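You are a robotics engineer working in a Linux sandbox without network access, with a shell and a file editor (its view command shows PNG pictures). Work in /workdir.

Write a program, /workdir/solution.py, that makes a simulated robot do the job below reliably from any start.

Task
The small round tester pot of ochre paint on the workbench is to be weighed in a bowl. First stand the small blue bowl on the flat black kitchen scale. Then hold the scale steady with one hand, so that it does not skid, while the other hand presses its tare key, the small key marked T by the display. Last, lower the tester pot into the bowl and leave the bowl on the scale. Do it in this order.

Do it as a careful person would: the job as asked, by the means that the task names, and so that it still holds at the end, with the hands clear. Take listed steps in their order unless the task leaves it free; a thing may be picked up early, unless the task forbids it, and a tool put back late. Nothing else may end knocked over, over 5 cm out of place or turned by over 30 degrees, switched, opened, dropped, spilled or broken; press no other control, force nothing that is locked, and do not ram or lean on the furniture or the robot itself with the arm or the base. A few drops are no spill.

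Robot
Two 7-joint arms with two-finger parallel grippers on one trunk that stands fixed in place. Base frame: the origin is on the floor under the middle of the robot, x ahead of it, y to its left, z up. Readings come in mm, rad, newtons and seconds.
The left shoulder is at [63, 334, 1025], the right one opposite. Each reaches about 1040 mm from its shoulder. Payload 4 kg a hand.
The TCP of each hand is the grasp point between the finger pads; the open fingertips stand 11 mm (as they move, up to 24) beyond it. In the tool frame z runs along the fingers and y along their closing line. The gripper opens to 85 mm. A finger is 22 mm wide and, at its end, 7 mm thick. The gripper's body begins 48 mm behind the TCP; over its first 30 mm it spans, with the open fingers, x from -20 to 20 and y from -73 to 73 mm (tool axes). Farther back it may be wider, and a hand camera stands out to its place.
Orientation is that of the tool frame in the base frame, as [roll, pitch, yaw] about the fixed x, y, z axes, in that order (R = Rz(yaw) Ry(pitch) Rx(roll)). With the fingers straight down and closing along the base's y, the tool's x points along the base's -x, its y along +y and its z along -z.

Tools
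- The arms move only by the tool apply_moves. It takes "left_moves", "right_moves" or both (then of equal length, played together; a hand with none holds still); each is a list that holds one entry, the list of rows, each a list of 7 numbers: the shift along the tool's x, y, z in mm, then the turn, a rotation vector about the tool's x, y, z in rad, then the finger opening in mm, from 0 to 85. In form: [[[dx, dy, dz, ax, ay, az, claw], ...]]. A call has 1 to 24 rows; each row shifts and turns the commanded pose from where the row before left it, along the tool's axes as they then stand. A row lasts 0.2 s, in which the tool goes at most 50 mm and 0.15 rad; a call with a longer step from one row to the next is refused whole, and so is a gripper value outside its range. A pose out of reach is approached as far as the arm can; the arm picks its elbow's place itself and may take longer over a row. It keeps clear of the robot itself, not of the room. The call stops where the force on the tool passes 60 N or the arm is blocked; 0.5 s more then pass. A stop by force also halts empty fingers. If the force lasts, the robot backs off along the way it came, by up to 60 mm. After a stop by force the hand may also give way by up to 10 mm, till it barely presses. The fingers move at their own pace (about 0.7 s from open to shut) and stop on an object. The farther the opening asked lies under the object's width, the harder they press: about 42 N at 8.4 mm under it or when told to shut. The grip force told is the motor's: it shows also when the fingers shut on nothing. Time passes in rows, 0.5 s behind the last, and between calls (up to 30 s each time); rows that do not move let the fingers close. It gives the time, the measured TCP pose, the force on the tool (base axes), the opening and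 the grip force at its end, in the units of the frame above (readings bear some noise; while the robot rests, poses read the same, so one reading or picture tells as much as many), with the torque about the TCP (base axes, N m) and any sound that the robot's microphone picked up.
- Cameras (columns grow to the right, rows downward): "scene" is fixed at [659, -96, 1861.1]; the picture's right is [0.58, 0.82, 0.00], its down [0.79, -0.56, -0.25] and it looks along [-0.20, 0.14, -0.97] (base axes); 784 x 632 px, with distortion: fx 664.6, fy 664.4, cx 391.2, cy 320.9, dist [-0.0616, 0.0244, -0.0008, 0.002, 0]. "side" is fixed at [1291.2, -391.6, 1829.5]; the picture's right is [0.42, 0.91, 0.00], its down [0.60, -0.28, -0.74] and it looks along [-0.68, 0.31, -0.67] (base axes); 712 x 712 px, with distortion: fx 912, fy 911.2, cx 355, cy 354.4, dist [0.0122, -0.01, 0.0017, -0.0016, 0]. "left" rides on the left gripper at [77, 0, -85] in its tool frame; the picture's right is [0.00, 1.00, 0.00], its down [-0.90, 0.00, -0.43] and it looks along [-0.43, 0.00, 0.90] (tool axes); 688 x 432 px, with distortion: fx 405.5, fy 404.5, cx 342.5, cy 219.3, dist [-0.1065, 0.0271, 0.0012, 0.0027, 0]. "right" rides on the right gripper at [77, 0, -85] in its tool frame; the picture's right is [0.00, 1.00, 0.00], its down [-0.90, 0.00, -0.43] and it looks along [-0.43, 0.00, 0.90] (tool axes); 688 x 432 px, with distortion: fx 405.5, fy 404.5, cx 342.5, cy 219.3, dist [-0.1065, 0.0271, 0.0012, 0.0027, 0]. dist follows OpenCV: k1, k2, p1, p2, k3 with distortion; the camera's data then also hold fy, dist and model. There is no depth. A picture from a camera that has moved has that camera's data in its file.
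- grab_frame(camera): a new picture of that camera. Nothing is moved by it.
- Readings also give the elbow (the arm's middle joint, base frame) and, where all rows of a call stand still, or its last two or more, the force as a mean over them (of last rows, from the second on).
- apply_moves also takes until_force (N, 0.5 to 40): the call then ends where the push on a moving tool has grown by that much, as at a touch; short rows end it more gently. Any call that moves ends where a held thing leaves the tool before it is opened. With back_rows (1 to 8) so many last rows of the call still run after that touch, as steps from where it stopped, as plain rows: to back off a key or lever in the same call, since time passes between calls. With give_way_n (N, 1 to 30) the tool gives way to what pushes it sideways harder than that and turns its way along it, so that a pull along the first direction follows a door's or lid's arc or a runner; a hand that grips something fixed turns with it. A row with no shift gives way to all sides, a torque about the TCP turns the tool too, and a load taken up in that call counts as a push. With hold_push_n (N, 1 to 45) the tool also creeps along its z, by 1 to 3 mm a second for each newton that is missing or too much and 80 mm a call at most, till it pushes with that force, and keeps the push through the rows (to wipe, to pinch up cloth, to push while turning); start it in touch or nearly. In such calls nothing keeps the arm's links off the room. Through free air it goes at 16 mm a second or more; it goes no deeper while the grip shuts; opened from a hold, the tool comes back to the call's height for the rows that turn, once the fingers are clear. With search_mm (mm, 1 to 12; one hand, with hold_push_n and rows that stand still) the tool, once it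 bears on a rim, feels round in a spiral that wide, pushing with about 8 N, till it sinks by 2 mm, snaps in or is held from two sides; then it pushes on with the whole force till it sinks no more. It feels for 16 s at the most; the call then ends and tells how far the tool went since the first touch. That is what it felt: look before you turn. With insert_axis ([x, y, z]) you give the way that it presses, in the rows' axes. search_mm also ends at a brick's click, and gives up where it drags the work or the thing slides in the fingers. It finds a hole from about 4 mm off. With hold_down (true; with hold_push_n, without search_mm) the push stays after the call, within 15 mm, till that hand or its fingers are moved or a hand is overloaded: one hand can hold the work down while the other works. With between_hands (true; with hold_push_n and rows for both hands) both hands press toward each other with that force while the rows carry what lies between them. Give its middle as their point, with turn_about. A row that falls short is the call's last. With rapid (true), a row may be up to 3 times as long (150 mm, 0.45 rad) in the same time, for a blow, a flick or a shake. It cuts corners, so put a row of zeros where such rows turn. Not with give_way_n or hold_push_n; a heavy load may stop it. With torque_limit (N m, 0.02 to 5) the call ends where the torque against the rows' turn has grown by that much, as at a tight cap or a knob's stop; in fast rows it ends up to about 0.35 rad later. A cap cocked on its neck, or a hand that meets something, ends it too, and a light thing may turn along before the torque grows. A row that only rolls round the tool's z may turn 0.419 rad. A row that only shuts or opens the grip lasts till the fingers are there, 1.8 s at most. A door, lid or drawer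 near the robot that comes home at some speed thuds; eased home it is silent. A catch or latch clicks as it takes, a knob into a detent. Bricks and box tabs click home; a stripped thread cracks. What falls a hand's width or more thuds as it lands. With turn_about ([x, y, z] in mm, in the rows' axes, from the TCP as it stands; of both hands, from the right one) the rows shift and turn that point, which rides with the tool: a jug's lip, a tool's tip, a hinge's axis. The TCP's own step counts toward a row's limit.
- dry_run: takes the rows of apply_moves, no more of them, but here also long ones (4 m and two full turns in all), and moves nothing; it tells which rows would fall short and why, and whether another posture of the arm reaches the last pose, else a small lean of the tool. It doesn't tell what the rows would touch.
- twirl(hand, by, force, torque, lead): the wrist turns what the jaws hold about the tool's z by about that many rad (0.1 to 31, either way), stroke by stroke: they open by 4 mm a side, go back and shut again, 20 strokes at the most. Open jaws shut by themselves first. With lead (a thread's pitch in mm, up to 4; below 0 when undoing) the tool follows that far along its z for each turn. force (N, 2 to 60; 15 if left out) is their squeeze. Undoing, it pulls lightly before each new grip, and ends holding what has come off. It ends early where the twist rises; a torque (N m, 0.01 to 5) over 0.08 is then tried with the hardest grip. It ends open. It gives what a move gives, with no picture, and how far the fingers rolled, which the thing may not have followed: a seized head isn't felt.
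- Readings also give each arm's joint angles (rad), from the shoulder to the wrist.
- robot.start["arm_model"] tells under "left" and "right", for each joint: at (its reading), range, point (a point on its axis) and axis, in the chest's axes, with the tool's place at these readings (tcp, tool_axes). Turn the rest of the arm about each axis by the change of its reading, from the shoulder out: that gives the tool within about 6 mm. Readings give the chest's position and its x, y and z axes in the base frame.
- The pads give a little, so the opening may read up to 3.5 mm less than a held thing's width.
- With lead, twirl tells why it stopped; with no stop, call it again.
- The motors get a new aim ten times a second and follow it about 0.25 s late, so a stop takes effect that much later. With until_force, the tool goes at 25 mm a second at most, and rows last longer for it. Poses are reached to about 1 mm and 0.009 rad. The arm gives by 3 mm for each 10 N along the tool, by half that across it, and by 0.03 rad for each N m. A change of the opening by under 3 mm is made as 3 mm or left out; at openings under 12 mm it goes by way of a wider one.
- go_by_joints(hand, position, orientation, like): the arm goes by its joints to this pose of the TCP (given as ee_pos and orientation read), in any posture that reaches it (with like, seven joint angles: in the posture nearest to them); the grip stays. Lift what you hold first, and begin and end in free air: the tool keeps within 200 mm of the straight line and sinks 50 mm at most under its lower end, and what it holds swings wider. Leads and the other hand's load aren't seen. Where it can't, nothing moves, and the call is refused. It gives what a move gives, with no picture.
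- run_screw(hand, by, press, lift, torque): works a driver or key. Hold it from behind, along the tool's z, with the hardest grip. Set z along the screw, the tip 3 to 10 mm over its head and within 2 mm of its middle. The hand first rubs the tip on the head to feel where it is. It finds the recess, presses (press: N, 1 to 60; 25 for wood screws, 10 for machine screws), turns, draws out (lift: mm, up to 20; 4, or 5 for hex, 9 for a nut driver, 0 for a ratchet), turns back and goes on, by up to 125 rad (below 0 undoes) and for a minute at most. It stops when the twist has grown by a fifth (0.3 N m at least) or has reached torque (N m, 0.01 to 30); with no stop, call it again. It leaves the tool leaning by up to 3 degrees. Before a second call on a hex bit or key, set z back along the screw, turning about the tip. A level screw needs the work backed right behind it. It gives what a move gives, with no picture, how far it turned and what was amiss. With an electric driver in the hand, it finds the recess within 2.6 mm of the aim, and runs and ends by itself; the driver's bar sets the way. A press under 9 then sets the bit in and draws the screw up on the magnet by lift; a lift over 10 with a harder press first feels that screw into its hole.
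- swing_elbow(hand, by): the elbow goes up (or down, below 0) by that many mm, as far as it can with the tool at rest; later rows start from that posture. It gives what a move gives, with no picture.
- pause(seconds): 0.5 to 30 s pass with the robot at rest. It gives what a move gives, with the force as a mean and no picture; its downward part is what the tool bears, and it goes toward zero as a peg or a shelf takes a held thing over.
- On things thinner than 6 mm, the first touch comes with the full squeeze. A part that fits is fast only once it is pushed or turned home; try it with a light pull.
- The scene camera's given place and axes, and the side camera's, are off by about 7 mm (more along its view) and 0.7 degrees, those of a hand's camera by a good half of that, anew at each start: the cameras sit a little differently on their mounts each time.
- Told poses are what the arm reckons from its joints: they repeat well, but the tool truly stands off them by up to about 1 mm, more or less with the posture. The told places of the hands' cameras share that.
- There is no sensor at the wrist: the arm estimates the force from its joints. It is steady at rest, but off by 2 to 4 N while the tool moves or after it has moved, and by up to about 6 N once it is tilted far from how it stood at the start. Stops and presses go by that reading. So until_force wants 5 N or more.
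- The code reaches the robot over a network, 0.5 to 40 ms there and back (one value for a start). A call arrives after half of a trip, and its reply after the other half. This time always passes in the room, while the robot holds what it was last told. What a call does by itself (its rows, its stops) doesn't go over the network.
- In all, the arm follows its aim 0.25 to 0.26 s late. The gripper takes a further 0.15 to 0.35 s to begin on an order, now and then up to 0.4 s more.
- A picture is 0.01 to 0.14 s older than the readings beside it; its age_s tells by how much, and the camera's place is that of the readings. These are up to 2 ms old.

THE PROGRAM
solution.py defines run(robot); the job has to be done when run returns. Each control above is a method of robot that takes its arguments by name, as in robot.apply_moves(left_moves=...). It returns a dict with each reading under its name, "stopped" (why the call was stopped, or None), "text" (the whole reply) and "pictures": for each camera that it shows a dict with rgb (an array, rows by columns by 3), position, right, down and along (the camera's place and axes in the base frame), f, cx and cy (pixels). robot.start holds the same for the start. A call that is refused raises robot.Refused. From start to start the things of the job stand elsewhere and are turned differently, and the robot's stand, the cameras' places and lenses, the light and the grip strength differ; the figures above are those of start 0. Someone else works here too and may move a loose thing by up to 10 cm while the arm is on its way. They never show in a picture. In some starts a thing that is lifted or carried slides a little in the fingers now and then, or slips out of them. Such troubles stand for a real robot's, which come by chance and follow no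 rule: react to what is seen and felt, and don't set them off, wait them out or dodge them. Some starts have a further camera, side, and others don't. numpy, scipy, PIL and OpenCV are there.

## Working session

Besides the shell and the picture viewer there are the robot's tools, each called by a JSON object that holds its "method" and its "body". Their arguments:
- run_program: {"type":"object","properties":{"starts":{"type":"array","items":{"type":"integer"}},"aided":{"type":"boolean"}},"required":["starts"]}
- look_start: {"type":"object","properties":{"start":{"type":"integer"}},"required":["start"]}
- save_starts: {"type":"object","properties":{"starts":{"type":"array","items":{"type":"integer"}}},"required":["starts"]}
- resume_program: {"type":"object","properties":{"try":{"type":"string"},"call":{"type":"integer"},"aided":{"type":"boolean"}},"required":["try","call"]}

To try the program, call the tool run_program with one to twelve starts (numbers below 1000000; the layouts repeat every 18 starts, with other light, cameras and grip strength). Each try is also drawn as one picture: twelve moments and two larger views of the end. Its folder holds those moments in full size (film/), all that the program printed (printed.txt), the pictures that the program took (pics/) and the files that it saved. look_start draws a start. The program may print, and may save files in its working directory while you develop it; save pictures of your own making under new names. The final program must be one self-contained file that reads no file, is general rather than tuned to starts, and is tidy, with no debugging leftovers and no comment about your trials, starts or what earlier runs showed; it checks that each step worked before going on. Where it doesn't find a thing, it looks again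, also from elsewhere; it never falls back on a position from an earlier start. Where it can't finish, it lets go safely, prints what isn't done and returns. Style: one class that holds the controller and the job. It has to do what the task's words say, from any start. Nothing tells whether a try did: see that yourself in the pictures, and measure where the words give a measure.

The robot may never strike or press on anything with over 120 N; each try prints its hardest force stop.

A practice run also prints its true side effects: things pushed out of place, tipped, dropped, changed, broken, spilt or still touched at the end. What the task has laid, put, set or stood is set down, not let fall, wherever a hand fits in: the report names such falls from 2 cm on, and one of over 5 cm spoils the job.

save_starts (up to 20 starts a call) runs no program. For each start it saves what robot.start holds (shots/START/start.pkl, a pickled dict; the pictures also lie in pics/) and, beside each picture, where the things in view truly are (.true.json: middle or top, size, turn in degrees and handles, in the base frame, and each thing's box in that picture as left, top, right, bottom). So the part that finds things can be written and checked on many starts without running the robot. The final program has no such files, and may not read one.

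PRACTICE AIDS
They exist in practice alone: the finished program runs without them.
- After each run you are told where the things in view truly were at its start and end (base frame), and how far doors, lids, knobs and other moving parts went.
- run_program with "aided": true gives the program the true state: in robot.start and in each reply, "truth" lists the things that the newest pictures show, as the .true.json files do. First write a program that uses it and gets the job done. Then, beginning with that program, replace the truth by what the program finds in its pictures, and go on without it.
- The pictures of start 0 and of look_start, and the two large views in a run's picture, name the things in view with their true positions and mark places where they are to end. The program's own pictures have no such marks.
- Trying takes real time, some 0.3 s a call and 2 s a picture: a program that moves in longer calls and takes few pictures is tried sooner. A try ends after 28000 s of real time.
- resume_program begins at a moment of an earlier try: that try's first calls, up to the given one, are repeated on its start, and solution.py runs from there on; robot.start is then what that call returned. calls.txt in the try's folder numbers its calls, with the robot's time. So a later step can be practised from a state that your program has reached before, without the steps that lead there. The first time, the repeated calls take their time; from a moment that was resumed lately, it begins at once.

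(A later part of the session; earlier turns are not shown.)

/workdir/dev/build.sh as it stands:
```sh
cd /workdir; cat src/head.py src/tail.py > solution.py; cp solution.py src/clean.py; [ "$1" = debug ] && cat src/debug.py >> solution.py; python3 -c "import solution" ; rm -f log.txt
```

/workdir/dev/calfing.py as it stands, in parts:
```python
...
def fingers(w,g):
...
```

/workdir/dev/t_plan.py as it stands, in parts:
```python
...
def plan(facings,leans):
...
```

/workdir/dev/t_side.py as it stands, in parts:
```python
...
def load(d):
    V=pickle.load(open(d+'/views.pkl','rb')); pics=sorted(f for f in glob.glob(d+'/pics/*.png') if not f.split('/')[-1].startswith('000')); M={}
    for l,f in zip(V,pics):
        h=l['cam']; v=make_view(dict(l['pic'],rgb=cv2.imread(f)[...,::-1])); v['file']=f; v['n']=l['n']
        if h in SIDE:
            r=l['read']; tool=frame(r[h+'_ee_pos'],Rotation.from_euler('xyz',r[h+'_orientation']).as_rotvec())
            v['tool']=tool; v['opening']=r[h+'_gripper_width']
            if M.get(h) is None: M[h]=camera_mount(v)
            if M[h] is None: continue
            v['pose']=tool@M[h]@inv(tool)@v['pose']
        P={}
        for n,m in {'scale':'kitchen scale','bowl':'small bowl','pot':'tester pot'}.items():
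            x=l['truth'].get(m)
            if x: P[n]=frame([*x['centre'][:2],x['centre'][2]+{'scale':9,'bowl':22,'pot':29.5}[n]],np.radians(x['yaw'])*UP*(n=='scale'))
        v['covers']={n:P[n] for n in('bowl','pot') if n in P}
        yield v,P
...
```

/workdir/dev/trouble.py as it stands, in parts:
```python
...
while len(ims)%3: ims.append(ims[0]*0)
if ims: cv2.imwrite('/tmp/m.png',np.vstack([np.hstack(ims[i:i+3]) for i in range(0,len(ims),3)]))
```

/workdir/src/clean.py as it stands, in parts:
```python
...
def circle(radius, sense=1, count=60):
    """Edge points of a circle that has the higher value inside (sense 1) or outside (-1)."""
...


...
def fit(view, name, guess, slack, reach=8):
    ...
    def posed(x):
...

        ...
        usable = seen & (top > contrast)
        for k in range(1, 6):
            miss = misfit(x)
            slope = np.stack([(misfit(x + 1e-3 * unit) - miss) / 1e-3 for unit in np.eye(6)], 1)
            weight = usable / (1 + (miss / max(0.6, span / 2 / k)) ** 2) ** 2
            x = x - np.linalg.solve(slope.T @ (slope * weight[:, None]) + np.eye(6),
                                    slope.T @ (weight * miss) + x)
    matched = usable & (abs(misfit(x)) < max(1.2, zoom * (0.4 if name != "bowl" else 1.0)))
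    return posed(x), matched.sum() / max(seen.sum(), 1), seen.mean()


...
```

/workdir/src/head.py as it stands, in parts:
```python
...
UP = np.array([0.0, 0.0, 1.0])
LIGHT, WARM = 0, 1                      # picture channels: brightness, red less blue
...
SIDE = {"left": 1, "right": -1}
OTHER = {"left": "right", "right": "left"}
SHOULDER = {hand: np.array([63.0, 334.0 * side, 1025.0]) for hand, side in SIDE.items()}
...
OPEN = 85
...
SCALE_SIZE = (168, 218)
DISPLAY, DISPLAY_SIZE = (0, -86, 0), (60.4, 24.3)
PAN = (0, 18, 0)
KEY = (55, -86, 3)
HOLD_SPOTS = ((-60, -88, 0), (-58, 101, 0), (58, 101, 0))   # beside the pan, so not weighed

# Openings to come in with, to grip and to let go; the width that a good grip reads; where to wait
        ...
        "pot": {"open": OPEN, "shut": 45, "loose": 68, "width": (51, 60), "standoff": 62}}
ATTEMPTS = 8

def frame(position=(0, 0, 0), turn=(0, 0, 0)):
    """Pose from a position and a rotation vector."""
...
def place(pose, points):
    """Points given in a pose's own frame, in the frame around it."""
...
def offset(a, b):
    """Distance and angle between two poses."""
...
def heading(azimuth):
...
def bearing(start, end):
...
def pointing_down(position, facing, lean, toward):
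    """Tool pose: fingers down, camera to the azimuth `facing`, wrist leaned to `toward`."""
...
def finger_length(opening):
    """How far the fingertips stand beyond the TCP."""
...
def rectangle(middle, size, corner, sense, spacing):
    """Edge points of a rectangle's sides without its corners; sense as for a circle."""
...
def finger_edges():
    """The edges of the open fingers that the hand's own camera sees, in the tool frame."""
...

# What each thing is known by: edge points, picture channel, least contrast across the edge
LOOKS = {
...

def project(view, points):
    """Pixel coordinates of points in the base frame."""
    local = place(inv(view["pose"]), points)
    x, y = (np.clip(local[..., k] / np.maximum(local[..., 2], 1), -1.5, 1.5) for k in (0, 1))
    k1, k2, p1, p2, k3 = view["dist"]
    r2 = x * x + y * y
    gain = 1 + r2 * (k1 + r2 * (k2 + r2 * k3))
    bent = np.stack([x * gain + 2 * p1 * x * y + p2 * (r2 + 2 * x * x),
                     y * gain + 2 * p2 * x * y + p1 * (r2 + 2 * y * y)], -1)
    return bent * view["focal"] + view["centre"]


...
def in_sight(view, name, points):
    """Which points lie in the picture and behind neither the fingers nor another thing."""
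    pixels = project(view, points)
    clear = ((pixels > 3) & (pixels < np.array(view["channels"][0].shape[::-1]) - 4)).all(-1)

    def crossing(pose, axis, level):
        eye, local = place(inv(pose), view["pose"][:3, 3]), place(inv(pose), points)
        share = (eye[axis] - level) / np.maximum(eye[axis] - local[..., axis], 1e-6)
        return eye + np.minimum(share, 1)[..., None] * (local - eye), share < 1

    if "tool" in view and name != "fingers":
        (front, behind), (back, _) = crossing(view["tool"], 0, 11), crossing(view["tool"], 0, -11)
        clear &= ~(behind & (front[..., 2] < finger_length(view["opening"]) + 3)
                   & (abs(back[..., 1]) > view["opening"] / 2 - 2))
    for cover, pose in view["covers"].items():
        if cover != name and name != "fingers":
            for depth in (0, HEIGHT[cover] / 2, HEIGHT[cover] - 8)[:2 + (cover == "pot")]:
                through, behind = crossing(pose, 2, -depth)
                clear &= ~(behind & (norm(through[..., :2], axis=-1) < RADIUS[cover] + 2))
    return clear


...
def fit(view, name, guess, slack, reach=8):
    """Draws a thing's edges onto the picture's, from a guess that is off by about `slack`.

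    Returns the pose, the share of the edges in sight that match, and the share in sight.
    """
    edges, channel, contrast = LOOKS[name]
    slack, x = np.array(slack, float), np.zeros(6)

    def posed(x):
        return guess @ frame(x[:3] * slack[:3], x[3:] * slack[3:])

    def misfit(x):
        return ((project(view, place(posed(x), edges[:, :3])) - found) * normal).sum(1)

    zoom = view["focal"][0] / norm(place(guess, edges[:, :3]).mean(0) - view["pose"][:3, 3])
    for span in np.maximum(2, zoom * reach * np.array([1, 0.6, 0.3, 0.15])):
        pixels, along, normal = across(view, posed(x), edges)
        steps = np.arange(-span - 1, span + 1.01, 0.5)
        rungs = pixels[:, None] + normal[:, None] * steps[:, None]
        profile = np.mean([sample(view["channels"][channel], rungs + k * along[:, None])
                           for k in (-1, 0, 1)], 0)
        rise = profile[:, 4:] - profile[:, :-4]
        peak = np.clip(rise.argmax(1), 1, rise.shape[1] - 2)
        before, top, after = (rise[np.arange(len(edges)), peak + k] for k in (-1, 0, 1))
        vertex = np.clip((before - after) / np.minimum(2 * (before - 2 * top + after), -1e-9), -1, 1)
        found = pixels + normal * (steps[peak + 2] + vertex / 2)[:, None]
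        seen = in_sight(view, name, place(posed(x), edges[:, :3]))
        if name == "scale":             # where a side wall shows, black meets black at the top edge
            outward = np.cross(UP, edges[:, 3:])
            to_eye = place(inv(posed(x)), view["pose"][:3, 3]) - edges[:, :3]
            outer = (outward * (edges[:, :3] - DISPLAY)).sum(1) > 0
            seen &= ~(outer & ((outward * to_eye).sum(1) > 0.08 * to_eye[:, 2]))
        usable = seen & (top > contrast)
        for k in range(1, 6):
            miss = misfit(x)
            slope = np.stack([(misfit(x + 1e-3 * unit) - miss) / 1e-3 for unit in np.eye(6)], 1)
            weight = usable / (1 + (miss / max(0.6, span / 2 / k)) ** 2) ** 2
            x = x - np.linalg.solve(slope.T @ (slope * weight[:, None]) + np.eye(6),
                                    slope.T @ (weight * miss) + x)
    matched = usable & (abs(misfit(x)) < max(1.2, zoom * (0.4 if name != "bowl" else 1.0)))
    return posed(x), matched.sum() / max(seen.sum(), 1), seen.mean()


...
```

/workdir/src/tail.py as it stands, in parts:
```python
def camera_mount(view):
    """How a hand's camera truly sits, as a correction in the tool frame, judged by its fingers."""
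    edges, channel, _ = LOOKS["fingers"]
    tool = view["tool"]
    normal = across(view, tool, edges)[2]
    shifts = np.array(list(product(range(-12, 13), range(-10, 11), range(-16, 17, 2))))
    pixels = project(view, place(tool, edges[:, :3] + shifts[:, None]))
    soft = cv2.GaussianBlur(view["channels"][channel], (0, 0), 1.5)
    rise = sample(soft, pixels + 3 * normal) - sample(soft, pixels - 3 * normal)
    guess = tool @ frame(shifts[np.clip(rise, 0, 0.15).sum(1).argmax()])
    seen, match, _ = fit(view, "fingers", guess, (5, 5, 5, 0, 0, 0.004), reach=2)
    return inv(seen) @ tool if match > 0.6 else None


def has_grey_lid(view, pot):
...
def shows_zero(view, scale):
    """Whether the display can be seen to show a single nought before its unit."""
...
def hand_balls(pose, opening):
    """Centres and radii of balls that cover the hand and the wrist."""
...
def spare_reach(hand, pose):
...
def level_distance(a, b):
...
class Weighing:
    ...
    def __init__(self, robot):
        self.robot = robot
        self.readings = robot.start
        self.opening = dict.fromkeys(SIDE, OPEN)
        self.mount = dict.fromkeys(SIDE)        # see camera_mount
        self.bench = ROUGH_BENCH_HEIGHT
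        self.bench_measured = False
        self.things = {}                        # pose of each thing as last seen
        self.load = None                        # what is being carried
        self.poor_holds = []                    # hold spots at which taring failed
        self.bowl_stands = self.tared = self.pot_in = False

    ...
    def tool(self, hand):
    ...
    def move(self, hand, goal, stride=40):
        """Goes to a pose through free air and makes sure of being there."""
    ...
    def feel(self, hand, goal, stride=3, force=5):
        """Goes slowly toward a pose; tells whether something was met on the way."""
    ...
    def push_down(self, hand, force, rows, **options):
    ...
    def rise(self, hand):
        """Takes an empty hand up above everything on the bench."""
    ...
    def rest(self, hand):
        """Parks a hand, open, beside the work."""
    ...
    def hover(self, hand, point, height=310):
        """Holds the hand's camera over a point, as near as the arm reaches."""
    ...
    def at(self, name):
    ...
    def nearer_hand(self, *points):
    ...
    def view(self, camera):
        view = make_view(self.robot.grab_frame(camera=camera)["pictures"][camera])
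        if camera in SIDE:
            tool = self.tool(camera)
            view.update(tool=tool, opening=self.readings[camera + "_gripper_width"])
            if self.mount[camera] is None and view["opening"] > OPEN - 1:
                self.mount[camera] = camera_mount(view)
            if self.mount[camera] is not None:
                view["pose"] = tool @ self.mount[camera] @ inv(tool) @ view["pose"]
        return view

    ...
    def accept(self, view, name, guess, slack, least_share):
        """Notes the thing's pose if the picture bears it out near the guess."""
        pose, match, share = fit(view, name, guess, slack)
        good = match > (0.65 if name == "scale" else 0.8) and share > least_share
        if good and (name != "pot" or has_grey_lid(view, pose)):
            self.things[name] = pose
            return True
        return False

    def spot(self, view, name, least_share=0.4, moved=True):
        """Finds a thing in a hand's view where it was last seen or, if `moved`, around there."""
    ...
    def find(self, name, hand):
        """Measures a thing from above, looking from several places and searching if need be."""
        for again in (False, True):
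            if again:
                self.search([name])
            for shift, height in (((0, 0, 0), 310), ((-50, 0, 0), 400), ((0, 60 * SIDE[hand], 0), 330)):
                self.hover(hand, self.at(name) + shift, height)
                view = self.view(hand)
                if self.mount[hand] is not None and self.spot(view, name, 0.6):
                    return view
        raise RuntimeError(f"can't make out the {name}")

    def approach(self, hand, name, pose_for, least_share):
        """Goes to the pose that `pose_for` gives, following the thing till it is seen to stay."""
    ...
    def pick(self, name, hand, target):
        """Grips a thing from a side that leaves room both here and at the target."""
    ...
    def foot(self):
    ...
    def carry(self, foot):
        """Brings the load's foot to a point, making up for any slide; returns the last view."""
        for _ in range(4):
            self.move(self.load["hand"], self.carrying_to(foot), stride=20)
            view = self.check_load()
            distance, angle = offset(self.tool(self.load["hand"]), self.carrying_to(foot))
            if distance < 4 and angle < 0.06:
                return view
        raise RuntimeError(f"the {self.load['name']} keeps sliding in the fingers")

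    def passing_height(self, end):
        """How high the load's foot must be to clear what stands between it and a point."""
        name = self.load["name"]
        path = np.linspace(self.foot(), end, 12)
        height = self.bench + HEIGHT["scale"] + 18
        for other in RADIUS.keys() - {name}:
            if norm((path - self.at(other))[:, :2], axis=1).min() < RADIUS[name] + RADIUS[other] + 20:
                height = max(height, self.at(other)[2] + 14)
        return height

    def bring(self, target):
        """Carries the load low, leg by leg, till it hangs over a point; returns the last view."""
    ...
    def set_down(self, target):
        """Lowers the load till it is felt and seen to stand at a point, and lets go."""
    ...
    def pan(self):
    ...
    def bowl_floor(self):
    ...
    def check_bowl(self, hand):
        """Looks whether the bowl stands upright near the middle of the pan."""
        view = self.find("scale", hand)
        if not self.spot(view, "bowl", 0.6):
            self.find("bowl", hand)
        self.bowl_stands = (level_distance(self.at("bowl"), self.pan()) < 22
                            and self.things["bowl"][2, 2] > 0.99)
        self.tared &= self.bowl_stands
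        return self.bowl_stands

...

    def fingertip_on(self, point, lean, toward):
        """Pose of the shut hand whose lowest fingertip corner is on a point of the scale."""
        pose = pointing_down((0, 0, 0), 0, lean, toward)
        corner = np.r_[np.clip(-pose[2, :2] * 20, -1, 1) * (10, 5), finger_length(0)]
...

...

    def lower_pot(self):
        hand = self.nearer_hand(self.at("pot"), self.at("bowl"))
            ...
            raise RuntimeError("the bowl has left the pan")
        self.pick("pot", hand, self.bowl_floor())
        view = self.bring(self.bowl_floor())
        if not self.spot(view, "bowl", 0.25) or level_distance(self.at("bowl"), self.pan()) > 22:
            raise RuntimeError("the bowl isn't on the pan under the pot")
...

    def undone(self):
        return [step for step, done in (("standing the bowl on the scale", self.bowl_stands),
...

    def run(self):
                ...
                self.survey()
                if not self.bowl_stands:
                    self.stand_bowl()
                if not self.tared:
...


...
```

```bash
cd /workdir; python3 - <<'E'
s=open('/workdir/src/head.py').read()
s=s.replace('''HOLD_SPOTS = ((-60, -88, 0), (-58, 101, 0), (58, 101, 0))   # beside the pan, so not weighed
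''','''HOLD = (-62, -89, 0)                    # the corner beyond the display; a hand here isn't weighed
SCALE_PLATE = 5.3                       # thickness of the scale's top plate
''')
a=s.index('''        if name == "scale":             # where a side'''); b=s.index("        usable = seen &")
s=s[:a]+s[b:]
s=s.replace('''    slack, x = np.array(slack, float), np.zeros(6)
''','''    slack, x = np.array(slack, float), np.zeros(6)
    if name == "scale":                 # a side that faces the camera ends at its lower edge
        outward = np.cross(UP, edges[:, 3:])
        to_eye = place(inv(guess), view["pose"][:3, 3]) - edges[:, :3]
        facing = ((outward * (edges[:, :3] - DISPLAY)).sum(1) > 0) & ((outward * to_eye).sum(1) > 0)
        edges = edges - np.outer(facing, (0, 0, SCALE_PLATE, 0, 0, 0))
''')
s=s.replace("ATTEMPTS = 8","ATTEMPTS = 10")
open('/workdir/src/head.py','w').write(s)
s=open('/workdir/src/tail.py').read()
s=s.replace('''    """How a hand's camera truly sits, as a correction in the tool frame, judged by its fingers."""''','''    """How a hand's camera truly sits, judged by its open fingers.

    Returns the share of the fingers' edges that match, and the correction in the tool frame.
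    """''')
s=s.replace("    return inv(seen) @ tool if match > 0.6 else None","    return match, inv(seen) @ tool")
s=s.replace("self.mount = dict.fromkeys(SIDE)        # see camera_mount","self.mount = dict.fromkeys(SIDE, (0, np.eye(4)))    # the best that camera_mount has given")
s=s.replace('''            if self.mount[camera] is None and view["opening"] > OPEN - 1:
                self.mount[camera] = camera_mount(view)
            if self.mount[camera] is not None:
                view["pose"] = tool @ self.mount[camera] @ inv(tool) @ view["pose"]
''','''            if self.mount[camera][0] < 0.85 and view["opening"] > OPEN - 1:
                self.mount[camera] = max(self.mount[camera], camera_mount(view), key=lambda m: m[0])
            view["pose"] = tool @ self.mount[camera][1] @ inv(tool) @ view["pose"]
''')
s=s.replace("if self.mount[hand] is not None and self.spot","if self.mount[hand][0] > 0.55 and self.spot")
s=s.replace('''        self.poor_holds = []                    # hold spots at which taring failed
''','')
a=s.index("    def fingertip_on(self"); b=s.index("    def lower_pot(self")
s=s[:a]+'''    def fingertip_on(self, point, facing, lean, toward):
        """Pose of the shut hand whose lowest fingertip corner is on a point of the scale."""
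        pose = pointing_down((0, 0, 0), facing, lean, toward)
        corner = np.r_[np.clip(-pose[2, :2] * 20, -1, 1) * (10, 5), finger_length(0)]
        pose[:3, 3] = place(self.things["scale"], point) - place(pose, corner)
        return pose

    def plan_tare(self):
        """Picks the hand that holds, and the stances of both hands that leave the most room."""
        def stances(hand, point):
            home = bearing(self.at("scale"), SHOULDER[hand]) % (2 * np.pi)
            outward = np.pi - SIDE[hand] * np.pi / 2
            for facing, lean, toward in product(SIDE[hand] * np.array([0, 0.7, 1.4]),
                                                (0.25, 0.45, 0.6), np.linspace(home, outward, 3)):
                stance = (point, facing, lean, toward)
                pose = self.fingertip_on(*stance)
                room = min(self.room(hand, pose, 0), spare_reach(hand, frame(120 * UP) @ pose) + 15)
                yield stance, room, abs(facing) + 12 * lean ** 2, hand_balls(pose, 0)

        plans = []
        for holder in SIDE:
            for pair in product(stances(holder, HOLD), stances(OTHER[holder], KEY)):
                (hold, press), rooms, strains, ((a, a_radii), (b, b_radii)) = zip(*pair)
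                between = (norm(a[:, None] - b, axis=2) - a_radii[:, None] - b_radii).min()
                plans.append((min(*rooms, between - 30, 20) - sum(strains), holder, hold, press))
        return max(plans, key=lambda plan: plan[0])[1:]

    def poise(self, hand, stance):
        """Brings the shut fingertips to just above a point of the scale."""
        self.opening[hand] = 0
        self.move(hand, frame(120 * UP) @ self.fingertip_on(*stance))
        self.approach(hand, "scale", lambda: frame(80 * UP) @ self.fingertip_on(*stance), 0.12)
        goal = frame(6 * UP) @ self.fingertip_on(*stance)
        self.feel(hand, goal, stride=6, force=10)
        if offset(self.tool(hand), goal)[0] > 5:
            raise RuntimeError(f"something is in the {hand} hand's way to the scale")

    def tare(self):
        self.find("pot", self.nearer_hand(self.at("pot")))
        holder, hold, press = self.plan_tare()
        presser = OTHER[holder]
        self.rest(presser)
        self.poise(holder, hold)
        self.push_down(holder, 10, 10, hold_down=True)
        self.poise(presser, press)
        if (self.readings[holder + "_wrist_force"][2] < 4
                or offset(self.tool(holder), self.fingertip_on(*hold))[0] > 8):
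            raise RuntimeError("the scale isn't held")
        for force in (12, 20, 32):
            self.push_down(presser, force, 10)
            if "click" in self.readings["text"]:
                break
        self.rise(presser)
        self.readings = self.robot.pause(seconds=2)     # the scale zeroes a moment after the press
        self.rest(holder)
        for shift in ((0, 0, 0), (60, -50, 0), (-60, -50, 0)):
            self.hover(presser, place(self.things["scale"], np.add(DISPLAY, shift)), 280)
            view = self.view(presser)
            self.tared = self.spot(view, "scale") and shows_zero(view, self.things["scale"])
            if self.tared:
                return
        raise RuntimeError("the display doesn't show zero")

'''+s[b:]
open('/workdir/src/tail.py','w').write(s)
s=open('/workdir/dev/t_side.py').read()
s=s.replace("""            if M.get(h) is None: M[h]=camera_mount(v)
            if M[h] is None: continue
            v['pose']=tool@M[h]@""","""            if M.get(h,(0,))[0]<.85 and v['opening']>84: M[h]=max(M.get(h,(0,)),camera_mount(v),key=lambda m:m[0])
            v['pose']=tool@M[h][1]@""")
open('/workdir/dev/t_side.py','w').write(s)
E
sh dev/build.sh debug
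cat > dev/t_scale.py <<'E'
import sys; sys.path.insert(0,'dev')
from t_side import *
rng=np.random.default_rng(0); A=[];F=[]
for d in sorted(glob.glob(sys.argv[1])):
    for k,(v,P) in enumerate(load(d)):
        if k>22: break
        S=P['scale']
        if norm(v['pose'][:2,3]-S[:2,3])>170: continue
        p,m,s=fit(v,'scale',S@frame([1,-1,0]),(10,10,.3,0,0,.05))
        e=max(norm((place(p,q)-place(S,q))[:2]) for q in(PAN,))
        A.append((m,s,e,v['opening'],v['pose'][2,3]))
        if m<.75 or e>3.5 or s<.15: print(v['file'],np.array(A[-1]))
        for r in(15,30,60):
            g=S@frame(r*heading(rng.uniform(0,7)),rng.normal()*.1*UP)
            p,m,s=fit(v,'scale',g,(10,10,.3,0,0,.05)); e=norm(place(p,PAN)-place(S,PAN))
            if e>6 and s>.1: F.append((m,s,e,r))
A=np.array(A);F=np.array(F); print(len(A),np.percentile(A,[0,5,50,95,100],axis=0)); print(len(F),F[np.argsort(-F[:,0])[:10]])
E
python3 dev/t_scale.py 'runs/008_*'
```

```text
runs/008_start1/pics/024_right.png [   0.76    0.14    2.12    5.6  1047.62]
runs/008_start1/pics/050_right.png [   0.72    0.58    0.52    0.   1090.27]
runs/008_start2/pics/024_right.png [   0.      0.      1.41    6.   1042.53]
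runs/008_start2/pics/030_right.png [   0.66    0.27    0.84    6.   1037.49]
runs/008_start2/pics/057_left.png [   0.64    0.18    1.88    0.   1099.08]
runs/008_start2/pics/087_left.png [   0.6     0.19    1.86    0.   1097.98]
runs/008_start3/pics/048_right.png [   0.7     0.21    0.5     6.4  1044.12]
runs/008_start4/pics/045_right.png [   0.83    0.08    4.28    4.3  1035.03]
runs/008_start4/pics/047_right.png [   1.      0.15    0.46    4.3  1037.12]
runs/008_start4/pics/083_right.png [   0.83    0.08    4.92    4.1  1035.2 ]
runs/008_start5/pics/026_right.png [   0.89    0.12    0.78    5.9  1037.88]
runs/008_start6/pics/024_right.png [   1.      0.08    2.87    6.   1036.78]
runs/008_start6/pics/069_right.png [   1.      0.08    3.2     6.   1039.99]
runs/008_start7/pics/025_right.png [   0.94    0.11    1.91    4.1  1046.68]
runs/008_start9/pics/026_right.png [   0.76    0.14    0.57    3.9  1042.15]
runs/008_start9/pics/054_right.png [   0.73    0.6     1.38    0.   1082.6 ]
90 [[   0.      0.      0.05    0.   1020.78]
 [   0.71    0.09    0.19    0.   1030.19]
 [   0.97    0.48    1.38    6.   1087.03]
 [   1.      0.98    2.86   85.2  1199.88]
 [   1.      1.      4.92   85.3  1294.19]]
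221 [[ 0.95  0.14 12.   15.  ]
 [ 0.9   0.14 29.41 30.  ]
 [ 0.88  0.11 30.09 30.  ]
 [ 0.82  0.18  7.61 15.  ]
 [ 0.73  0.14 38.3  30.  ]
 [ 0.63  0.32 21.79 15.  ]
 [ 0.63  0.12 22.46 30.  ]
 [ 0.62  0.1  22.71 15.  ]
 [ 0.62  0.19 14.98 15.  ]
 [ 0.61  0.15 11.32 15.  ]]
```

```bash
cd /workdir; cat > dev/t_draw.py <<'E'
import sys; sys.path.insert(0,'dev')
from t_side import *
import clean
ims=[]
for f in sys.argv[2:]:
    name=sys.argv[1]
    for v,P in load(f.split('/pics')[0]):
        if v['file']==f: break
    src=open('src/clean.py').read().replace("    return posed(x), matched.sum()","    global DBG; DBG=(pixels,seen,matched,found,top)\n    return posed(x), matched.sum()"); G={}; exec(src,G)
    p,m,s=G['fit'](v,name,P[name],(10,10,.3,0,0,.05) if name=='scale' else (10,10,10,.2,.2,0)); pix,seen,mat,found,top=G['DBG']
    im=cv2.imread(f)
    for u,a,b,t in zip(pix,seen,mat,top):
        if a: cv2.circle(im,(int(round(u[0])),int(round(u[1]))),2,(0,255,0) if b else (0,0,255) if t>.05 else (255,0,255),-1)
    cv2.putText(im,f[5:]+' m%.2f s%.2f'%(m,s),(5,18),0,.6,(0,0,255),2); ims.append(im)
while len(ims)%2: ims.append(ims[0]*0)
cv2.imwrite('/tmp/m.png',np.vstack([np.hstack(ims[i:i+2]) for i in range(0,len(ims),2)]))
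E
python3 dev/t_draw.py scale runs/008_start1/pics/050_right.png runs/008_start2/pics/030_right.png runs/008_start2/pics/057_left.png runs/008_start3/pics/048_right.png runs/008_start4/pics/047_right.png runs/008_start9/pics/054_right.png
```

```text
(no output)
```

View /tmp/m.png

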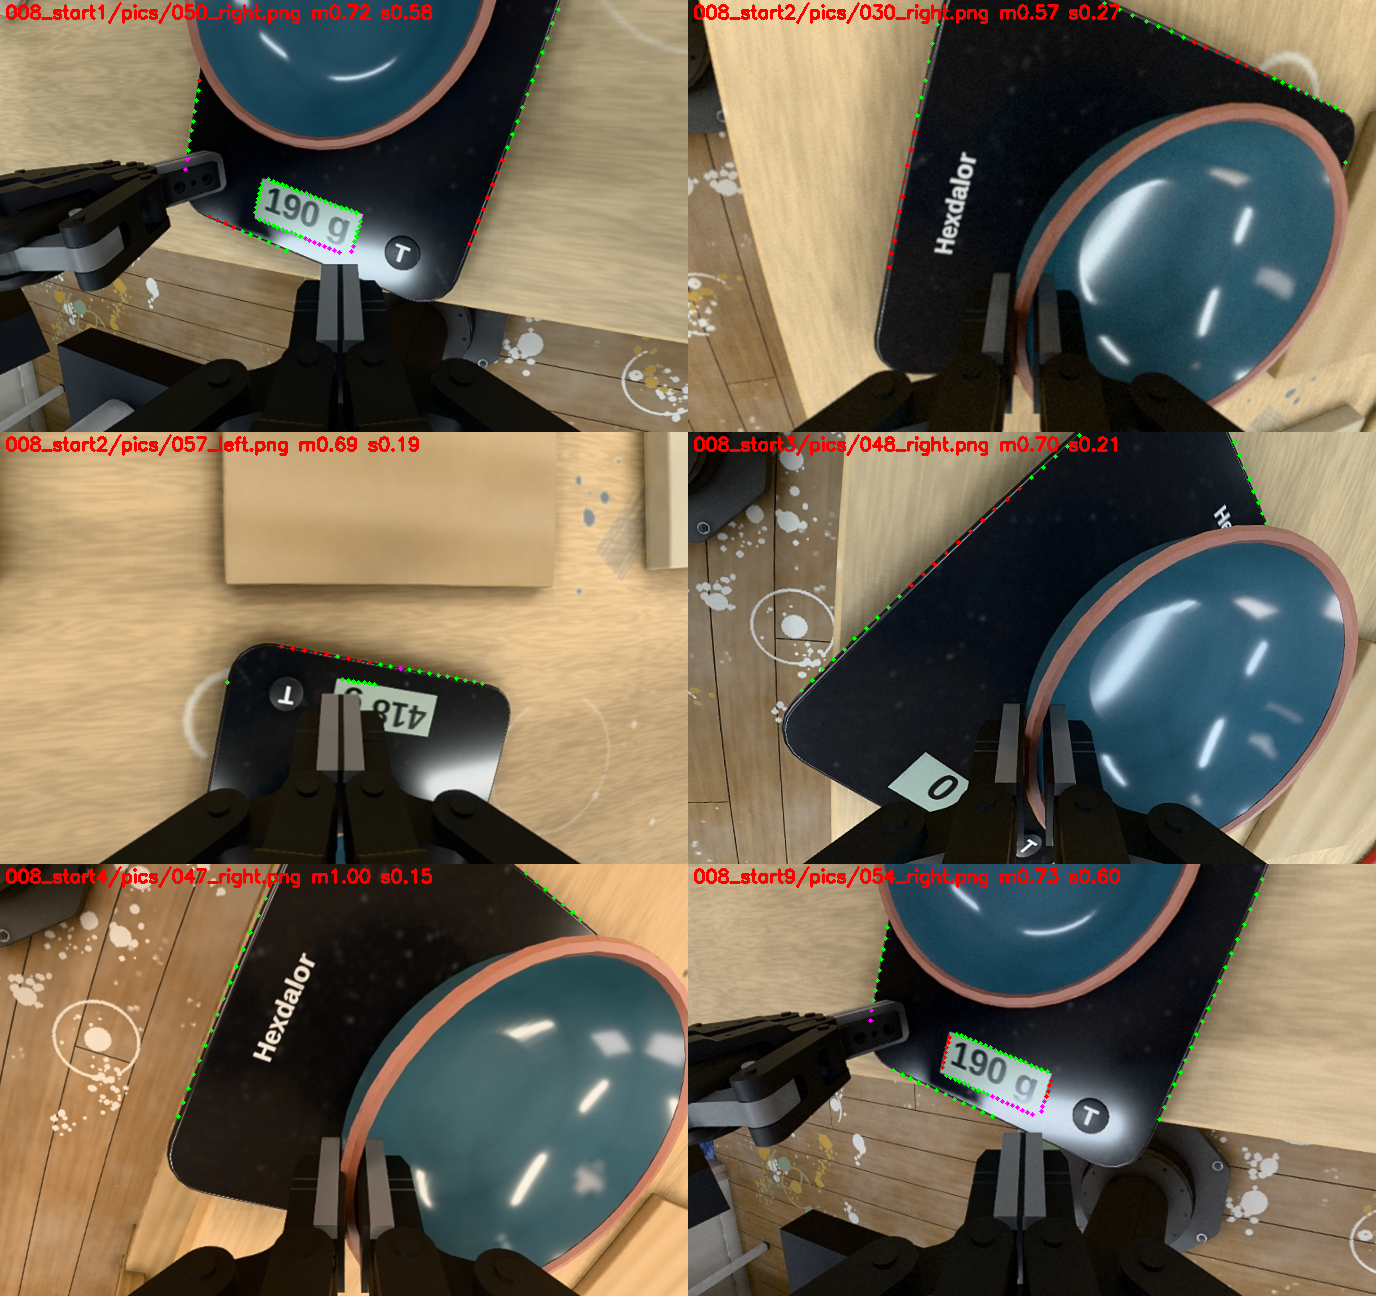

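```bash
cd /workdir; python3 - <<'E'
s=open('/workdir/src/head.py').read()
s=s.replace('''        clear &= ~(behind & (front[..., 2] < finger_length(view["opening"]) + 3)
                   & (abs(back[..., 1]) > view["opening"] / 2 - 2))
''','''        gap, from_tip = view["opening"] / 2, finger_length(view["opening"]) - front[..., 2]
        thickness = np.interp(from_tip, (0, 30, 38, 60), (13, 15, 36, 70))
        clear &= ~(behind & (from_tip > -3) & (abs(back[..., 1]) > gap - 4)
                   & (abs(front[..., 1]) < gap + thickness))
''')
s=s.replace('''zoom * (0.4 if name != "bowl" else 1.0)''','''zoom * tolerance''')
s=s.replace('''    edges, channel, contrast = LOOKS[name]
    slack''','''    edges, channel, contrast, tolerance = LOOKS[name]
    slack''')
s=s.replace('''    edges, channel, contrast = LOOKS[name]
    margin''','''    edges, channel, contrast, _ = LOOKS[name]
    margin''')
a=s.index("# What each thing is known by"); b=s.index("def project(")
s=s[:a]+'''# What each thing is known by: edge points, picture channel, least contrast, tolerance in mm
LOOKS = {
    "scale": (np.vstack([rectangle((0, 0, 0), SCALE_SIZE, 20, -1, 6),
                         rectangle(DISPLAY, DISPLAY_SIZE, 2, 1, 4)]), LIGHT, 0.05, 1.3),
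    "bowl": (circle(58.9, -1), WARM, 0.12, 1.3),        # blue inside a salmon rim
    "pot": (circle(11.0), WARM, 0.10, 0.4),             # ochre dot on a grey lid
    "fingers": (finger_edges(), LIGHT, 0.04, 0.4),
}


'''+s[b:]
open('/workdir/src/head.py','w').write(s)
s=open('/workdir/src/tail.py').read()
s=s.replace('edges, channel, _ = LOOKS["fingers"]','edges, channel = LOOKS["fingers"][:2]')
s=s.replace("self.at(other)[2] + 14)","self.at(other)[2] + 10)")
s=s.replace("if distance < 4 and angle < 0.06:","if distance < 4.5 and angle < 0.06 and self.foot()[2] > foot[2] - 2.5:")
s=s.replace('''self.pan()) < 22
''','''self.pan()) < 25
''').replace("self.pan()) > 22","self.pan()) > 25")
s=s.replace('''    def undone(self):''','''    def take_pot_out(self):
        """Stands the pot back where it was taken from, so that the earlier steps can be redone."""
        if self.pot_home is None or level_distance(self.pot_home, self.at("scale")) < 170:
            raise RuntimeError("the pot is in the bowl too early, and there is no room for it")
        self.pick("pot", self.nearer_hand(self.at("pot"), self.pot_home), self.pot_home)
        self.bring(self.pot_home)
        self.set_down(self.pot_home)
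        self.pot_in = False

    def undone(self):''')
s=s.replace('''        self.pick("pot", hand, self.bowl_floor())
''','''        self.pick("pot", hand, self.bowl_floor())
        self.pot_home = self.load["origin"]
''')
s=s.replace('''        self.bowl_stands = self.tared''','''        self.pot_home = None                    # where the pot was taken from
        self.bowl_stands = self.tared''')
s=s.replace('''                if not self.bowl_stands:
                    self.stand''','''                if self.pot_in and not self.tared:
                    self.take_pot_out()
                if not self.bowl_stands:
                    self.stand''')
open('/workdir/src/tail.py','w').write(s)
E
sh dev/build.sh debug; python3 dev/t_scale.py 'runs/008_*'; python3 dev/t_coarse.py scene | cut -c1-150 | grep -A2 "min\|wrong"
```

```text
runs/008_start2/pics/024_right.png [   0.      0.      1.41    6.   1042.53]
runs/008_start4/pics/045_right.png [   1.      0.08    4.33    4.3  1035.03]
runs/008_start4/pics/083_right.png [   1.      0.09    4.75    4.1  1035.2 ]
runs/008_start5/pics/026_right.png [   1.      0.11    0.77    5.9  1037.88]
runs/008_start6/pics/024_right.png [   1.      0.09    2.88    6.   1036.78]
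runs/008_start6/pics/069_right.png [   1.      0.09    3.2     6.   1039.99]
runs/008_start7/pics/025_right.png [   1.      0.12    1.92    4.1  1046.68]
90 [[   0.      0.      0.06    0.   1020.78]
 [   0.89    0.1     0.2     0.   1030.19]
 [   1.      0.49    1.4     6.   1087.03]
 [   1.      0.98    2.86   85.2  1199.88]
 [   1.      1.      4.75   85.3  1294.19]]
232 [[ 0.96  0.19 12.   15.  ]
 [ 0.94  0.22 38.78 30.  ]
 [ 0.93  0.19 29.41 30.  ]
 [ 0.91  0.16 30.09 30.  ]
 [ 0.9   0.22  7.75 15.  ]
 [ 0.88  0.11 22.7  15.  ]
 [ 0.86  0.2  14.71 15.  ]
 [ 0.76  0.27 13.15 15.  ]
 [ 0.76  0.33 16.02 15.  ]
 [ 0.76  0.26 33.89 30.  ]]
scale 38 min [  2.68 -11.28   0.86   1.  ] max [30.58 22.62  1.    1.  ] t 2.037895290475143
[[293.21 -27.6    0.69   1.  ]
 [286.74 -41.79   0.69   1.  ]
--
bowl 38 min [  0.54 -14.06   1.     1.  ] max [27.29 22.34  1.    1.  ] t 0.14887844888787521
[[609.67  10.38   0.42   0.43]
 [605.    10.66   0.31   0.6 ]
--
pot 38 min [ 3.04 -8.52  1.    1.    0.55  0.48  0.44 -0.09] max [33.42 10.06  1.    1.    0.79  0.72  0.86  0.11] t 0.13172935812096848
[[456.44  12.57   0.62   1.     0.58   0.58   0.51   0.32]
 [438.49  11.06   0.6    1.     0.61   0.51   0.53   0.27]
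```

```bash
cd /workdir; python3 - <<'E'
s=open('/workdir/src/tail.py').read()
s=s.replace('''        good = match > (0.65 if name == "scale" else 0.8) and share > least_share
        if good and (name != "pot" or has_grey_lid(view, pose)):''','''        if match > 0.75 and share > least_share and (name != "pot" or has_grey_lid(view, pose)):''')
open('/workdir/src/tail.py','w').write(s)
E
sh dev/build.sh debug
```

```text
(no output)
```

{"method": "run_program", "body": {"starts": [2,3,4,6,7,8,10,11,12,13,14,15], "aided": true}}

```text
start 2: the program ran to its end; ended at 129 s after 94 calls; force stops 0; side effects: none; picture: runs/009_start2/film.png
truly, at the start (base frame, mm): small bowl middle [622.0, -519.0, 902.0], turned -3.0 degrees; kitchen scale pan top [568.0, -100.0, 898.0], turned 75.0 degrees; kitchen scale middle [585.0, -105.0, 889.0], turned 75.0 degrees; kitchen scale tare button middle [682.0, -74.0, 899.0], slid to -0.0 (shut 0.0, open 2.0); tester pot middle [620.0, 180.0, 907.0], turned 90.0 degrees; tin lid middle [620.0, 180.0, 937.0], turned 90.0 degrees
truly, at the end (base frame, mm): small bowl middle [568.0, -101.0, 920.0], turned -6.0 degrees; kitchen scale pan top [568.0, -100.0, 898.0], turned 75.0 degrees; kitchen scale middle [585.0, -105.0, 889.0], turned 75.0 degrees; kitchen scale tare button middle [682.0, -74.0, 899.0], slid to -0.0 (shut 0.0, open 2.0); tester pot middle [568.0, -100.0, 930.0], turned 85.0 degrees; tin lid middle [568.0, -100.0, 960.0], turned 85.0 degrees
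truly, parts that move: kitchen scale tare button slides from 0 (shut) to 2 (open) mm: -0 at the start, -0 to 1.8 on the way, -0 at the end; batten frame left screw turns from 0 (shut) to 1440 (open) degrees: -0 at the start, -0 to -0 on the way, -0 at the end; batten frame left screw shank slides from 0 (shut) to 12 (open) mm: 0 at the start, 0 to 0 on the way, 0 at the end; heat gun switch slides from 0 (shut) to 14 (open) mm: 0 at the start, 0 to 0 on the way, 0 at the end; paint sprayer trigger slides from 0 (shut) to 8 (open) mm: -0 at the start, -0 to -0 on the way, -0 at the end
Done.

start 3: the program ran to its end; ended at 127 s after 88 calls; force stops 0; side effects: none; picture: runs/009_start3/film.png
truly, at the start (base frame, mm): small bowl middle [643.0, -396.0, 902.0], turned -12.0 degrees; kitchen scale pan top [591.0, -67.0, 898.0], turned -38.0 degrees; kitchen scale middle [580.0, -81.0, 889.0], turned -38.0 degrees; kitchen scale tare button middle [570.0, -182.0, 899.0], slid to -0.0 (shut 0.0, open 2.0); tester pot middle [670.0, 180.0, 907.0], turned 90.0 degrees; tin lid middle [670.0, 180.0, 937.0], turned 90.0 degrees
truly, at the end (base frame, mm): small bowl middle [594.0, -68.0, 920.0], turned -10.0 degrees; kitchen scale pan top [591.0, -67.0, 898.0], turned -38.0 degrees; kitchen scale middle [580.0, -81.0, 889.0], turned -38.0 degrees; kitchen scale tare button middle [570.0, -182.0, 899.0], slid to -0.0 (shut 0.0, open 2.0); tester pot middle [594.0, -69.0, 930.0], turned 90.0 degrees
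truly, parts that move: kitchen scale tare button slides from 0 (shut) to 2 (open) mm: -0 at the start, -0 to 2 on the way, -0 at the end; batten frame left screw turns from 0 (shut) to 1440 (open) degrees: -0 at the start, -0 to -0 on the way, -0 at the end; heat gun switch slides from 0 (shut) to 14 (open) mm: 0 at the start, 0 to 0 on the way, 0 at the end
Done.

start 4: the program ran to its end; ended at 121 s after 83 calls; force stops 0; side effects: none; picture: runs/009_start4/film.png
truly, at the start (base frame, mm): small bowl middle [615.0, -212.0, 902.0], turned 113.0 degrees; kitchen scale pan top [584.0, 27.0, 898.0], turned 89.0 degrees; kitchen scale middle [602.0, 27.0, 889.0], turned 89.0 degrees; kitchen scale tare button middle [689.0, 81.0, 899.0], slid to -0.0 (shut 0.0, open 2.0); tester pot middle [720.0, 230.0, 907.0], turned 90.0 degrees
truly, at the end (base frame, mm): small bowl middle [585.0, 28.0, 920.0], turned 114.0 degrees; kitchen scale pan top [584.0, 27.0, 898.0], turned 89.0 degrees; kitchen scale middle [602.0, 27.0, 889.0], turned 89.0 degrees; kitchen scale tare button middle [689.0, 81.0, 899.0], slid to -0.0 (shut 0.0, open 2.0); tester pot middle [585.0, 28.0, 930.0], turned 90.0 degrees
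truly, parts that move: kitchen scale tare button slides from 0 (shut) to 2 (open) mm: -0 at the start, -0 to 2 on the way, -0 at the end
Done.

start 6: the program ran to its end; ended at 165 s after 104 calls; force stops 0; side effects: none; picture: runs/009_start6/film.png
truly, at the start (base frame, mm): small bowl middle [489.0, -297.0, 902.0], turned 131.0 degrees; kitchen scale pan top [494.0, 14.0, 898.0], turned 2.0 degrees; kitchen scale middle [495.0, -4.0, 889.0], turned 2.0 degrees; kitchen scale tare button middle [553.0, -88.0, 899.0], slid to -0.0 (shut 0.0, open 2.0); tester pot middle [620.0, 180.0, 907.0], turned 90.0 degrees; tin lid middle [620.0, 180.0, 937.0], turned 90.0 degrees
truly, at the end (base frame, mm): small bowl middle [496.0, 14.0, 920.0], turned 133.0 degrees; kitchen scale pan top [494.0, 14.0, 898.0], turned 2.0 degrees; kitchen scale middle [495.0, -4.0, 889.0], turned 2.0 degrees; kitchen scale tare button middle [553.0, -88.0, 899.0], slid to -0.0 (shut 0.0, open 2.0); tester pot middle [496.0, 14.0, 930.0], turned 88.0 degrees
truly, parts that move: kitchen scale tare button slides from 0 (shut) to 2 (open) mm: -0 at the start, -0 to 2 on the way, -0 at the end; batten frame left screw turns from 0 (shut) to 1440 (open) degrees: -0 at the start, -0 to -0 on the way, -0 at the end; heat gun switch slides from 0 (shut) to 14 (open) mm: 0 at the start, 0 to 0 on the way, 0 at the end
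Trouble: the bowl isn't where it was
Done.

start 7: the program ran to its end; ended at 125 s after 88 calls; force stops 0; side effects: none; picture: runs/009_start7/film.png
truly, at the start (base frame, mm): small bowl middle [598.0, -367.0, 902.0], turned -104.0 degrees; kitchen scale pan top [570.0, -40.0, 898.0], turned -144.0 degrees; kitchen scale middle [559.0, -26.0, 889.0], turned -144.0 degrees; kitchen scale tare button middle [464.0, 11.0, 899.0], slid to -0.0 (shut 0.0, open 2.0); tester pot middle [620.0, 230.0, 907.0], turned 90.0 degrees; tin lid middle [620.0, 230.0, 937.0], turned 90.0 degrees; painted skirting piece middle [800.0, 250.0, 891.0], turned 86.0 degrees
truly, at the end (base frame, mm): small bowl middle [571.0, -41.0, 920.0], turned -103.0 degrees; kitchen scale pan top [570.0, -40.0, 898.0], turned -144.0 degrees; kitchen scale middle [559.0, -26.0, 889.0], turned -144.0 degrees; kitchen scale tare button middle [464.0, 11.0, 899.0], slid to -0.0 (shut 0.0, open 2.0); tester pot middle [570.0, -41.0, 930.0], turned 88.0 degrees
truly, parts that move: kitchen scale tare button slides from 0 (shut) to 2 (open) mm: -0 at the start, -0 to 1.9 on the way, -0 at the end; batten frame left screw turns from 0 (shut) to 1440 (open) degrees: -0 at the start, -0 to -0 on the way, -0 at the end
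Done.

start 8: the program ran to its end; ended at 127 s after 84 calls; force stops 0; side effects: none; picture: runs/009_start8/film.png
truly, at the start (base frame, mm): small bowl middle [531.0, -331.0, 902.0], turned -87.0 degrees; kitchen scale pan top [559.0, 0.0, 898.0], turned -45.0 degrees; kitchen scale middle [546.0, -13.0, 889.0], turned -45.0 degrees; kitchen scale tare button middle [524.0, -113.0, 899.0], slid to -0.0 (shut 0.0, open 2.0); tester pot middle [620.0, 180.0, 907.0], turned 90.0 degrees; tin lid middle [620.0, 180.0, 937.0], turned 90.0 degrees
truly, at the end (base frame, mm): small bowl middle [561.0, 0.0, 920.0], turned -90.0 degrees; kitchen scale pan top [559.0, 0.0, 898.0], turned -45.0 degrees; kitchen scale middle [546.0, -13.0, 889.0], turned -45.0 degrees; kitchen scale tare button middle [524.0, -113.0, 899.0], slid to -0.0 (shut 0.0, open 2.0); tester pot middle [562.0, 0.0, 930.0], turned 89.0 degrees
truly, parts that move: kitchen scale tare button slides from 0 (shut) to 2 (open) mm: -0 at the start, -0 to 1.8 on the way, -0 at the end; batten frame left screw turns from 0 (shut) to 1440 (open) degrees: -0 at the start, -0 to -0 on the way, -0 at the end; heat gun switch slides from 0 (shut) to 14 (open) mm: 0 at the start, 0 to 0 on the way, 0 at the end
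Done.

start 10: the program ran to its end; ended at 129 s after 88 calls; force stops 0; side effects: none; picture: runs/009_start10/film.png
truly, at the start (base frame, mm): small bowl middle [603.0, -280.0, 902.0], turned -8.0 degrees; kitchen scale pan top [604.0, 33.0, 898.0], turned 34.0 degrees; kitchen scale middle [614.0, 18.0, 889.0], turned 34.0 degrees; kitchen scale tare button middle [708.0, -23.0, 899.0], slid to -0.0 (shut 0.0, open 2.0); tester pot middle [670.0, 280.0, 907.0], turned 90.0 degrees; tin lid middle [670.0, 280.0, 937.0], turned 90.0 degrees
truly, at the end (base frame, mm): small bowl middle [605.0, 34.0, 920.0], turned -7.0 degrees; kitchen scale pan top [604.0, 33.0, 898.0], turned 34.0 degrees; kitchen scale middle [614.0, 18.0, 889.0], turned 34.0 degrees; kitchen scale tare button middle [708.0, -23.0, 899.0], slid to -0.0 (shut 0.0, open 2.0); tester pot middle [605.0, 34.0, 930.0], turned 93.0 degrees
truly, parts that move: kitchen scale tare button slides from 0 (shut) to 2 (open) mm: -0 at the start, -0 to 2 on the way, -0 at the end; batten frame left screw turns from 0 (shut) to 1440 (open) degrees: -0 at the start, -0 to -0 on the way, -0 at the end; batten frame left screw shank slides from 0 (shut) to 12 (open) mm: 0 at the start, 0 to 0 on the way, 0 at the end
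Done.

start 11: the program ran to its end; ended at 131 s after 88 calls; force stops 0; side effects: none; picture: runs/009_start11/film.png
truly, at the start (base frame, mm): small bowl middle [573.0, -428.0, 902.0], turned 51.0 degrees; kitchen scale pan top [631.0, -69.0, 898.0], turned 5.0 degrees; kitchen scale middle [633.0, -87.0, 889.0], turned 5.0 degrees; kitchen scale tare button middle [696.0, -167.0, 899.0], slid to -0.0 (shut 0.0, open 2.0); tester pot middle [670.0, 180.0, 907.0], turned 90.0 degrees; tin lid middle [670.0, 180.0, 937.0], turned 90.0 degrees
truly, at the end (base frame, mm): small bowl middle [631.0, -69.0, 920.0], turned 49.0 degrees; kitchen scale pan top [631.0, -69.0, 898.0], turned 5.0 degrees; kitchen scale middle [633.0, -87.0, 889.0], turned 5.0 degrees; kitchen scale tare button middle [696.0, -167.0, 899.0], slid to -0.0 (shut 0.0, open 2.0); tester pot middle [631.0, -67.0, 930.0], turned 89.0 degrees
truly, parts that move: kitchen scale tare button slides from 0 (shut) to 2 (open) mm: -0 at the start, -0 to 2 on the way, -0 at the end
Done.

start 12: the program ran to its end; ended at 157 s after 106 calls; force stops 0; side effects: none; picture: runs/009_start12/film.png
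truly, at the start (base frame, mm): small bowl middle [610.0, -253.0, 902.0], turned -111.0 degrees; kitchen scale pan top [551.0, 36.0, 898.0], turned -120.0 degrees; kitchen scale middle [535.0, 45.0, 889.0], turned -120.0 degrees; kitchen scale tare button middle [433.0, 41.0, 899.0], slid to -0.0 (shut 0.0, open 2.0); tester pot middle [620.0, 280.0, 907.0], turned 90.0 degrees; tin lid middle [620.0, 280.0, 937.0], turned 90.0 degrees
truly, at the end (base frame, mm): small bowl middle [552.0, 36.0, 920.0], turned -114.0 degrees; kitchen scale pan top [551.0, 36.0, 898.0], turned -120.0 degrees; kitchen scale middle [535.0, 45.0, 889.0], turned -120.0 degrees; kitchen scale tare button middle [433.0, 41.0, 899.0], slid to -0.0 (shut 0.0, open 2.0); tester pot middle [551.0, 36.0, 930.0], turned 93.0 degrees
truly, parts that move: kitchen scale tare button slides from 0 (shut) to 2 (open) mm: -0 at the start, -0 to 2 on the way, -0 at the end
Trouble: the bowl isn't where it was
Done.

start 13: the program ran to its end; ended at 127 s after 88 calls; force stops 0; side effects: none; picture: runs/009_start13/film.png
truly, at the start (base frame, mm): small bowl middle [548.0, -259.0, 902.0], turned -80.0 degrees; kitchen scale pan top [515.0, -4.0, 898.0], turned 179.0 degrees; kitchen scale middle [515.0, 14.0, 889.0], turned 179.0 degrees; kitchen scale tare button middle [461.0, 101.0, 899.0], slid to -0.0 (shut 0.0, open 2.0); tester pot middle [620.0, 180.0, 907.0], turned 90.0 degrees; tin lid middle [620.0, 180.0, 937.0], turned 90.0 degrees
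truly, at the end (base frame, mm): small bowl middle [516.0, -4.0, 920.0], turned -81.0 degrees; kitchen scale pan top [515.0, -4.0, 898.0], turned 179.0 degrees; kitchen scale middle [515.0, 14.0, 889.0], turned 179.0 degrees; kitchen scale tare button middle [461.0, 101.0, 899.0], slid to -0.0 (shut 0.0, open 2.0); tester pot middle [515.0, -3.0, 930.0], turned 86.0 degrees
truly, parts that move: kitchen scale tare button slides from 0 (shut) to 2 (open) mm: -0 at the start, -0 to 1.7 on the way, -0 at the end; batten frame left screw turns from 0 (shut) to 1440 (open) degrees: -0 at the start, -0 to -0 on the way, -0 at the end; batten frame left screw shank slides from 0 (shut) to 12 (open) mm: 0 at the start, 0 to 0 on the way, 0 at the end
Done.

start 14: the program ran to its end; ended at 124 s after 84 calls; force stops 0; side effects: none; picture: runs/009_start14/film.png
truly, at the start (base frame, mm): small bowl middle [519.0, -290.0, 902.0], turned 165.0 degrees; kitchen scale pan top [515.0, -17.0, 898.0], turned 93.0 degrees; kitchen scale middle [533.0, -16.0, 889.0], turned 93.0 degrees; kitchen scale tare button middle [616.0, 43.0, 899.0], slid to -0.0 (shut 0.0, open 2.0); tester pot middle [620.0, 180.0, 907.0], turned 90.0 degrees; tin lid middle [620.0, 180.0, 937.0], turned 90.0 degrees
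truly, at the end (base frame, mm): small bowl middle [511.0, -19.0, 920.0], turned 164.0 degrees; kitchen scale pan top [515.0, -17.0, 898.0], turned 93.0 degrees; kitchen scale middle [533.0, -16.0, 889.0], turned 93.0 degrees; kitchen scale tare button middle [616.0, 43.0, 899.0], slid to -0.0 (shut 0.0, open 2.0); tester pot middle [511.0, -19.0, 930.0], turned 89.0 degrees
truly, parts that move: kitchen scale tare button slides from 0 (shut) to 2 (open) mm: -0 at the start, -0 to 2 on the way, -0 at the end
Done.

start 15: the program ran to its end; ended at 125 s after 90 calls; force stops 0; side effects: none; picture: runs/009_start15/film.png
truly, at the start (base frame, mm): small bowl middle [565.0, -483.0, 902.0], turned -156.0 degrees; kitchen scale pan top [545.0, -39.0, 898.0], turned 120.0 degrees; kitchen scale middle [561.0, -30.0, 889.0], turned 120.0 degrees; kitchen scale tare button middle [608.0, 61.0, 899.0], slid to -0.0 (shut 0.0, open 2.0); tester pot middle [620.0, 180.0, 907.0], turned 90.0 degrees; tin lid middle [620.0, 180.0, 937.0], turned 90.0 degrees
truly, at the end (base frame, mm): small bowl middle [547.0, -39.0, 920.0], turned -156.0 degrees; kitchen scale pan top [545.0, -39.0, 898.0], turned 120.0 degrees; kitchen scale middle [561.0, -30.0, 889.0], turned 120.0 degrees; kitchen scale tare button middle [608.0, 61.0, 899.0], slid to -0.0 (shut 0.0, open 2.0); tester pot middle [546.0, -39.0, 930.0], turned 86.0 degrees
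truly, parts that move: kitchen scale tare button slides from 0 (shut) to 2 (open) mm: -0 at the start, -0 to 2 on the way, -0 at the end; heat gun switch slides from 0 (shut) to 14 (open) mm: 0 at the start, 0 to 0 on the way, 0 at the end
Done.
```

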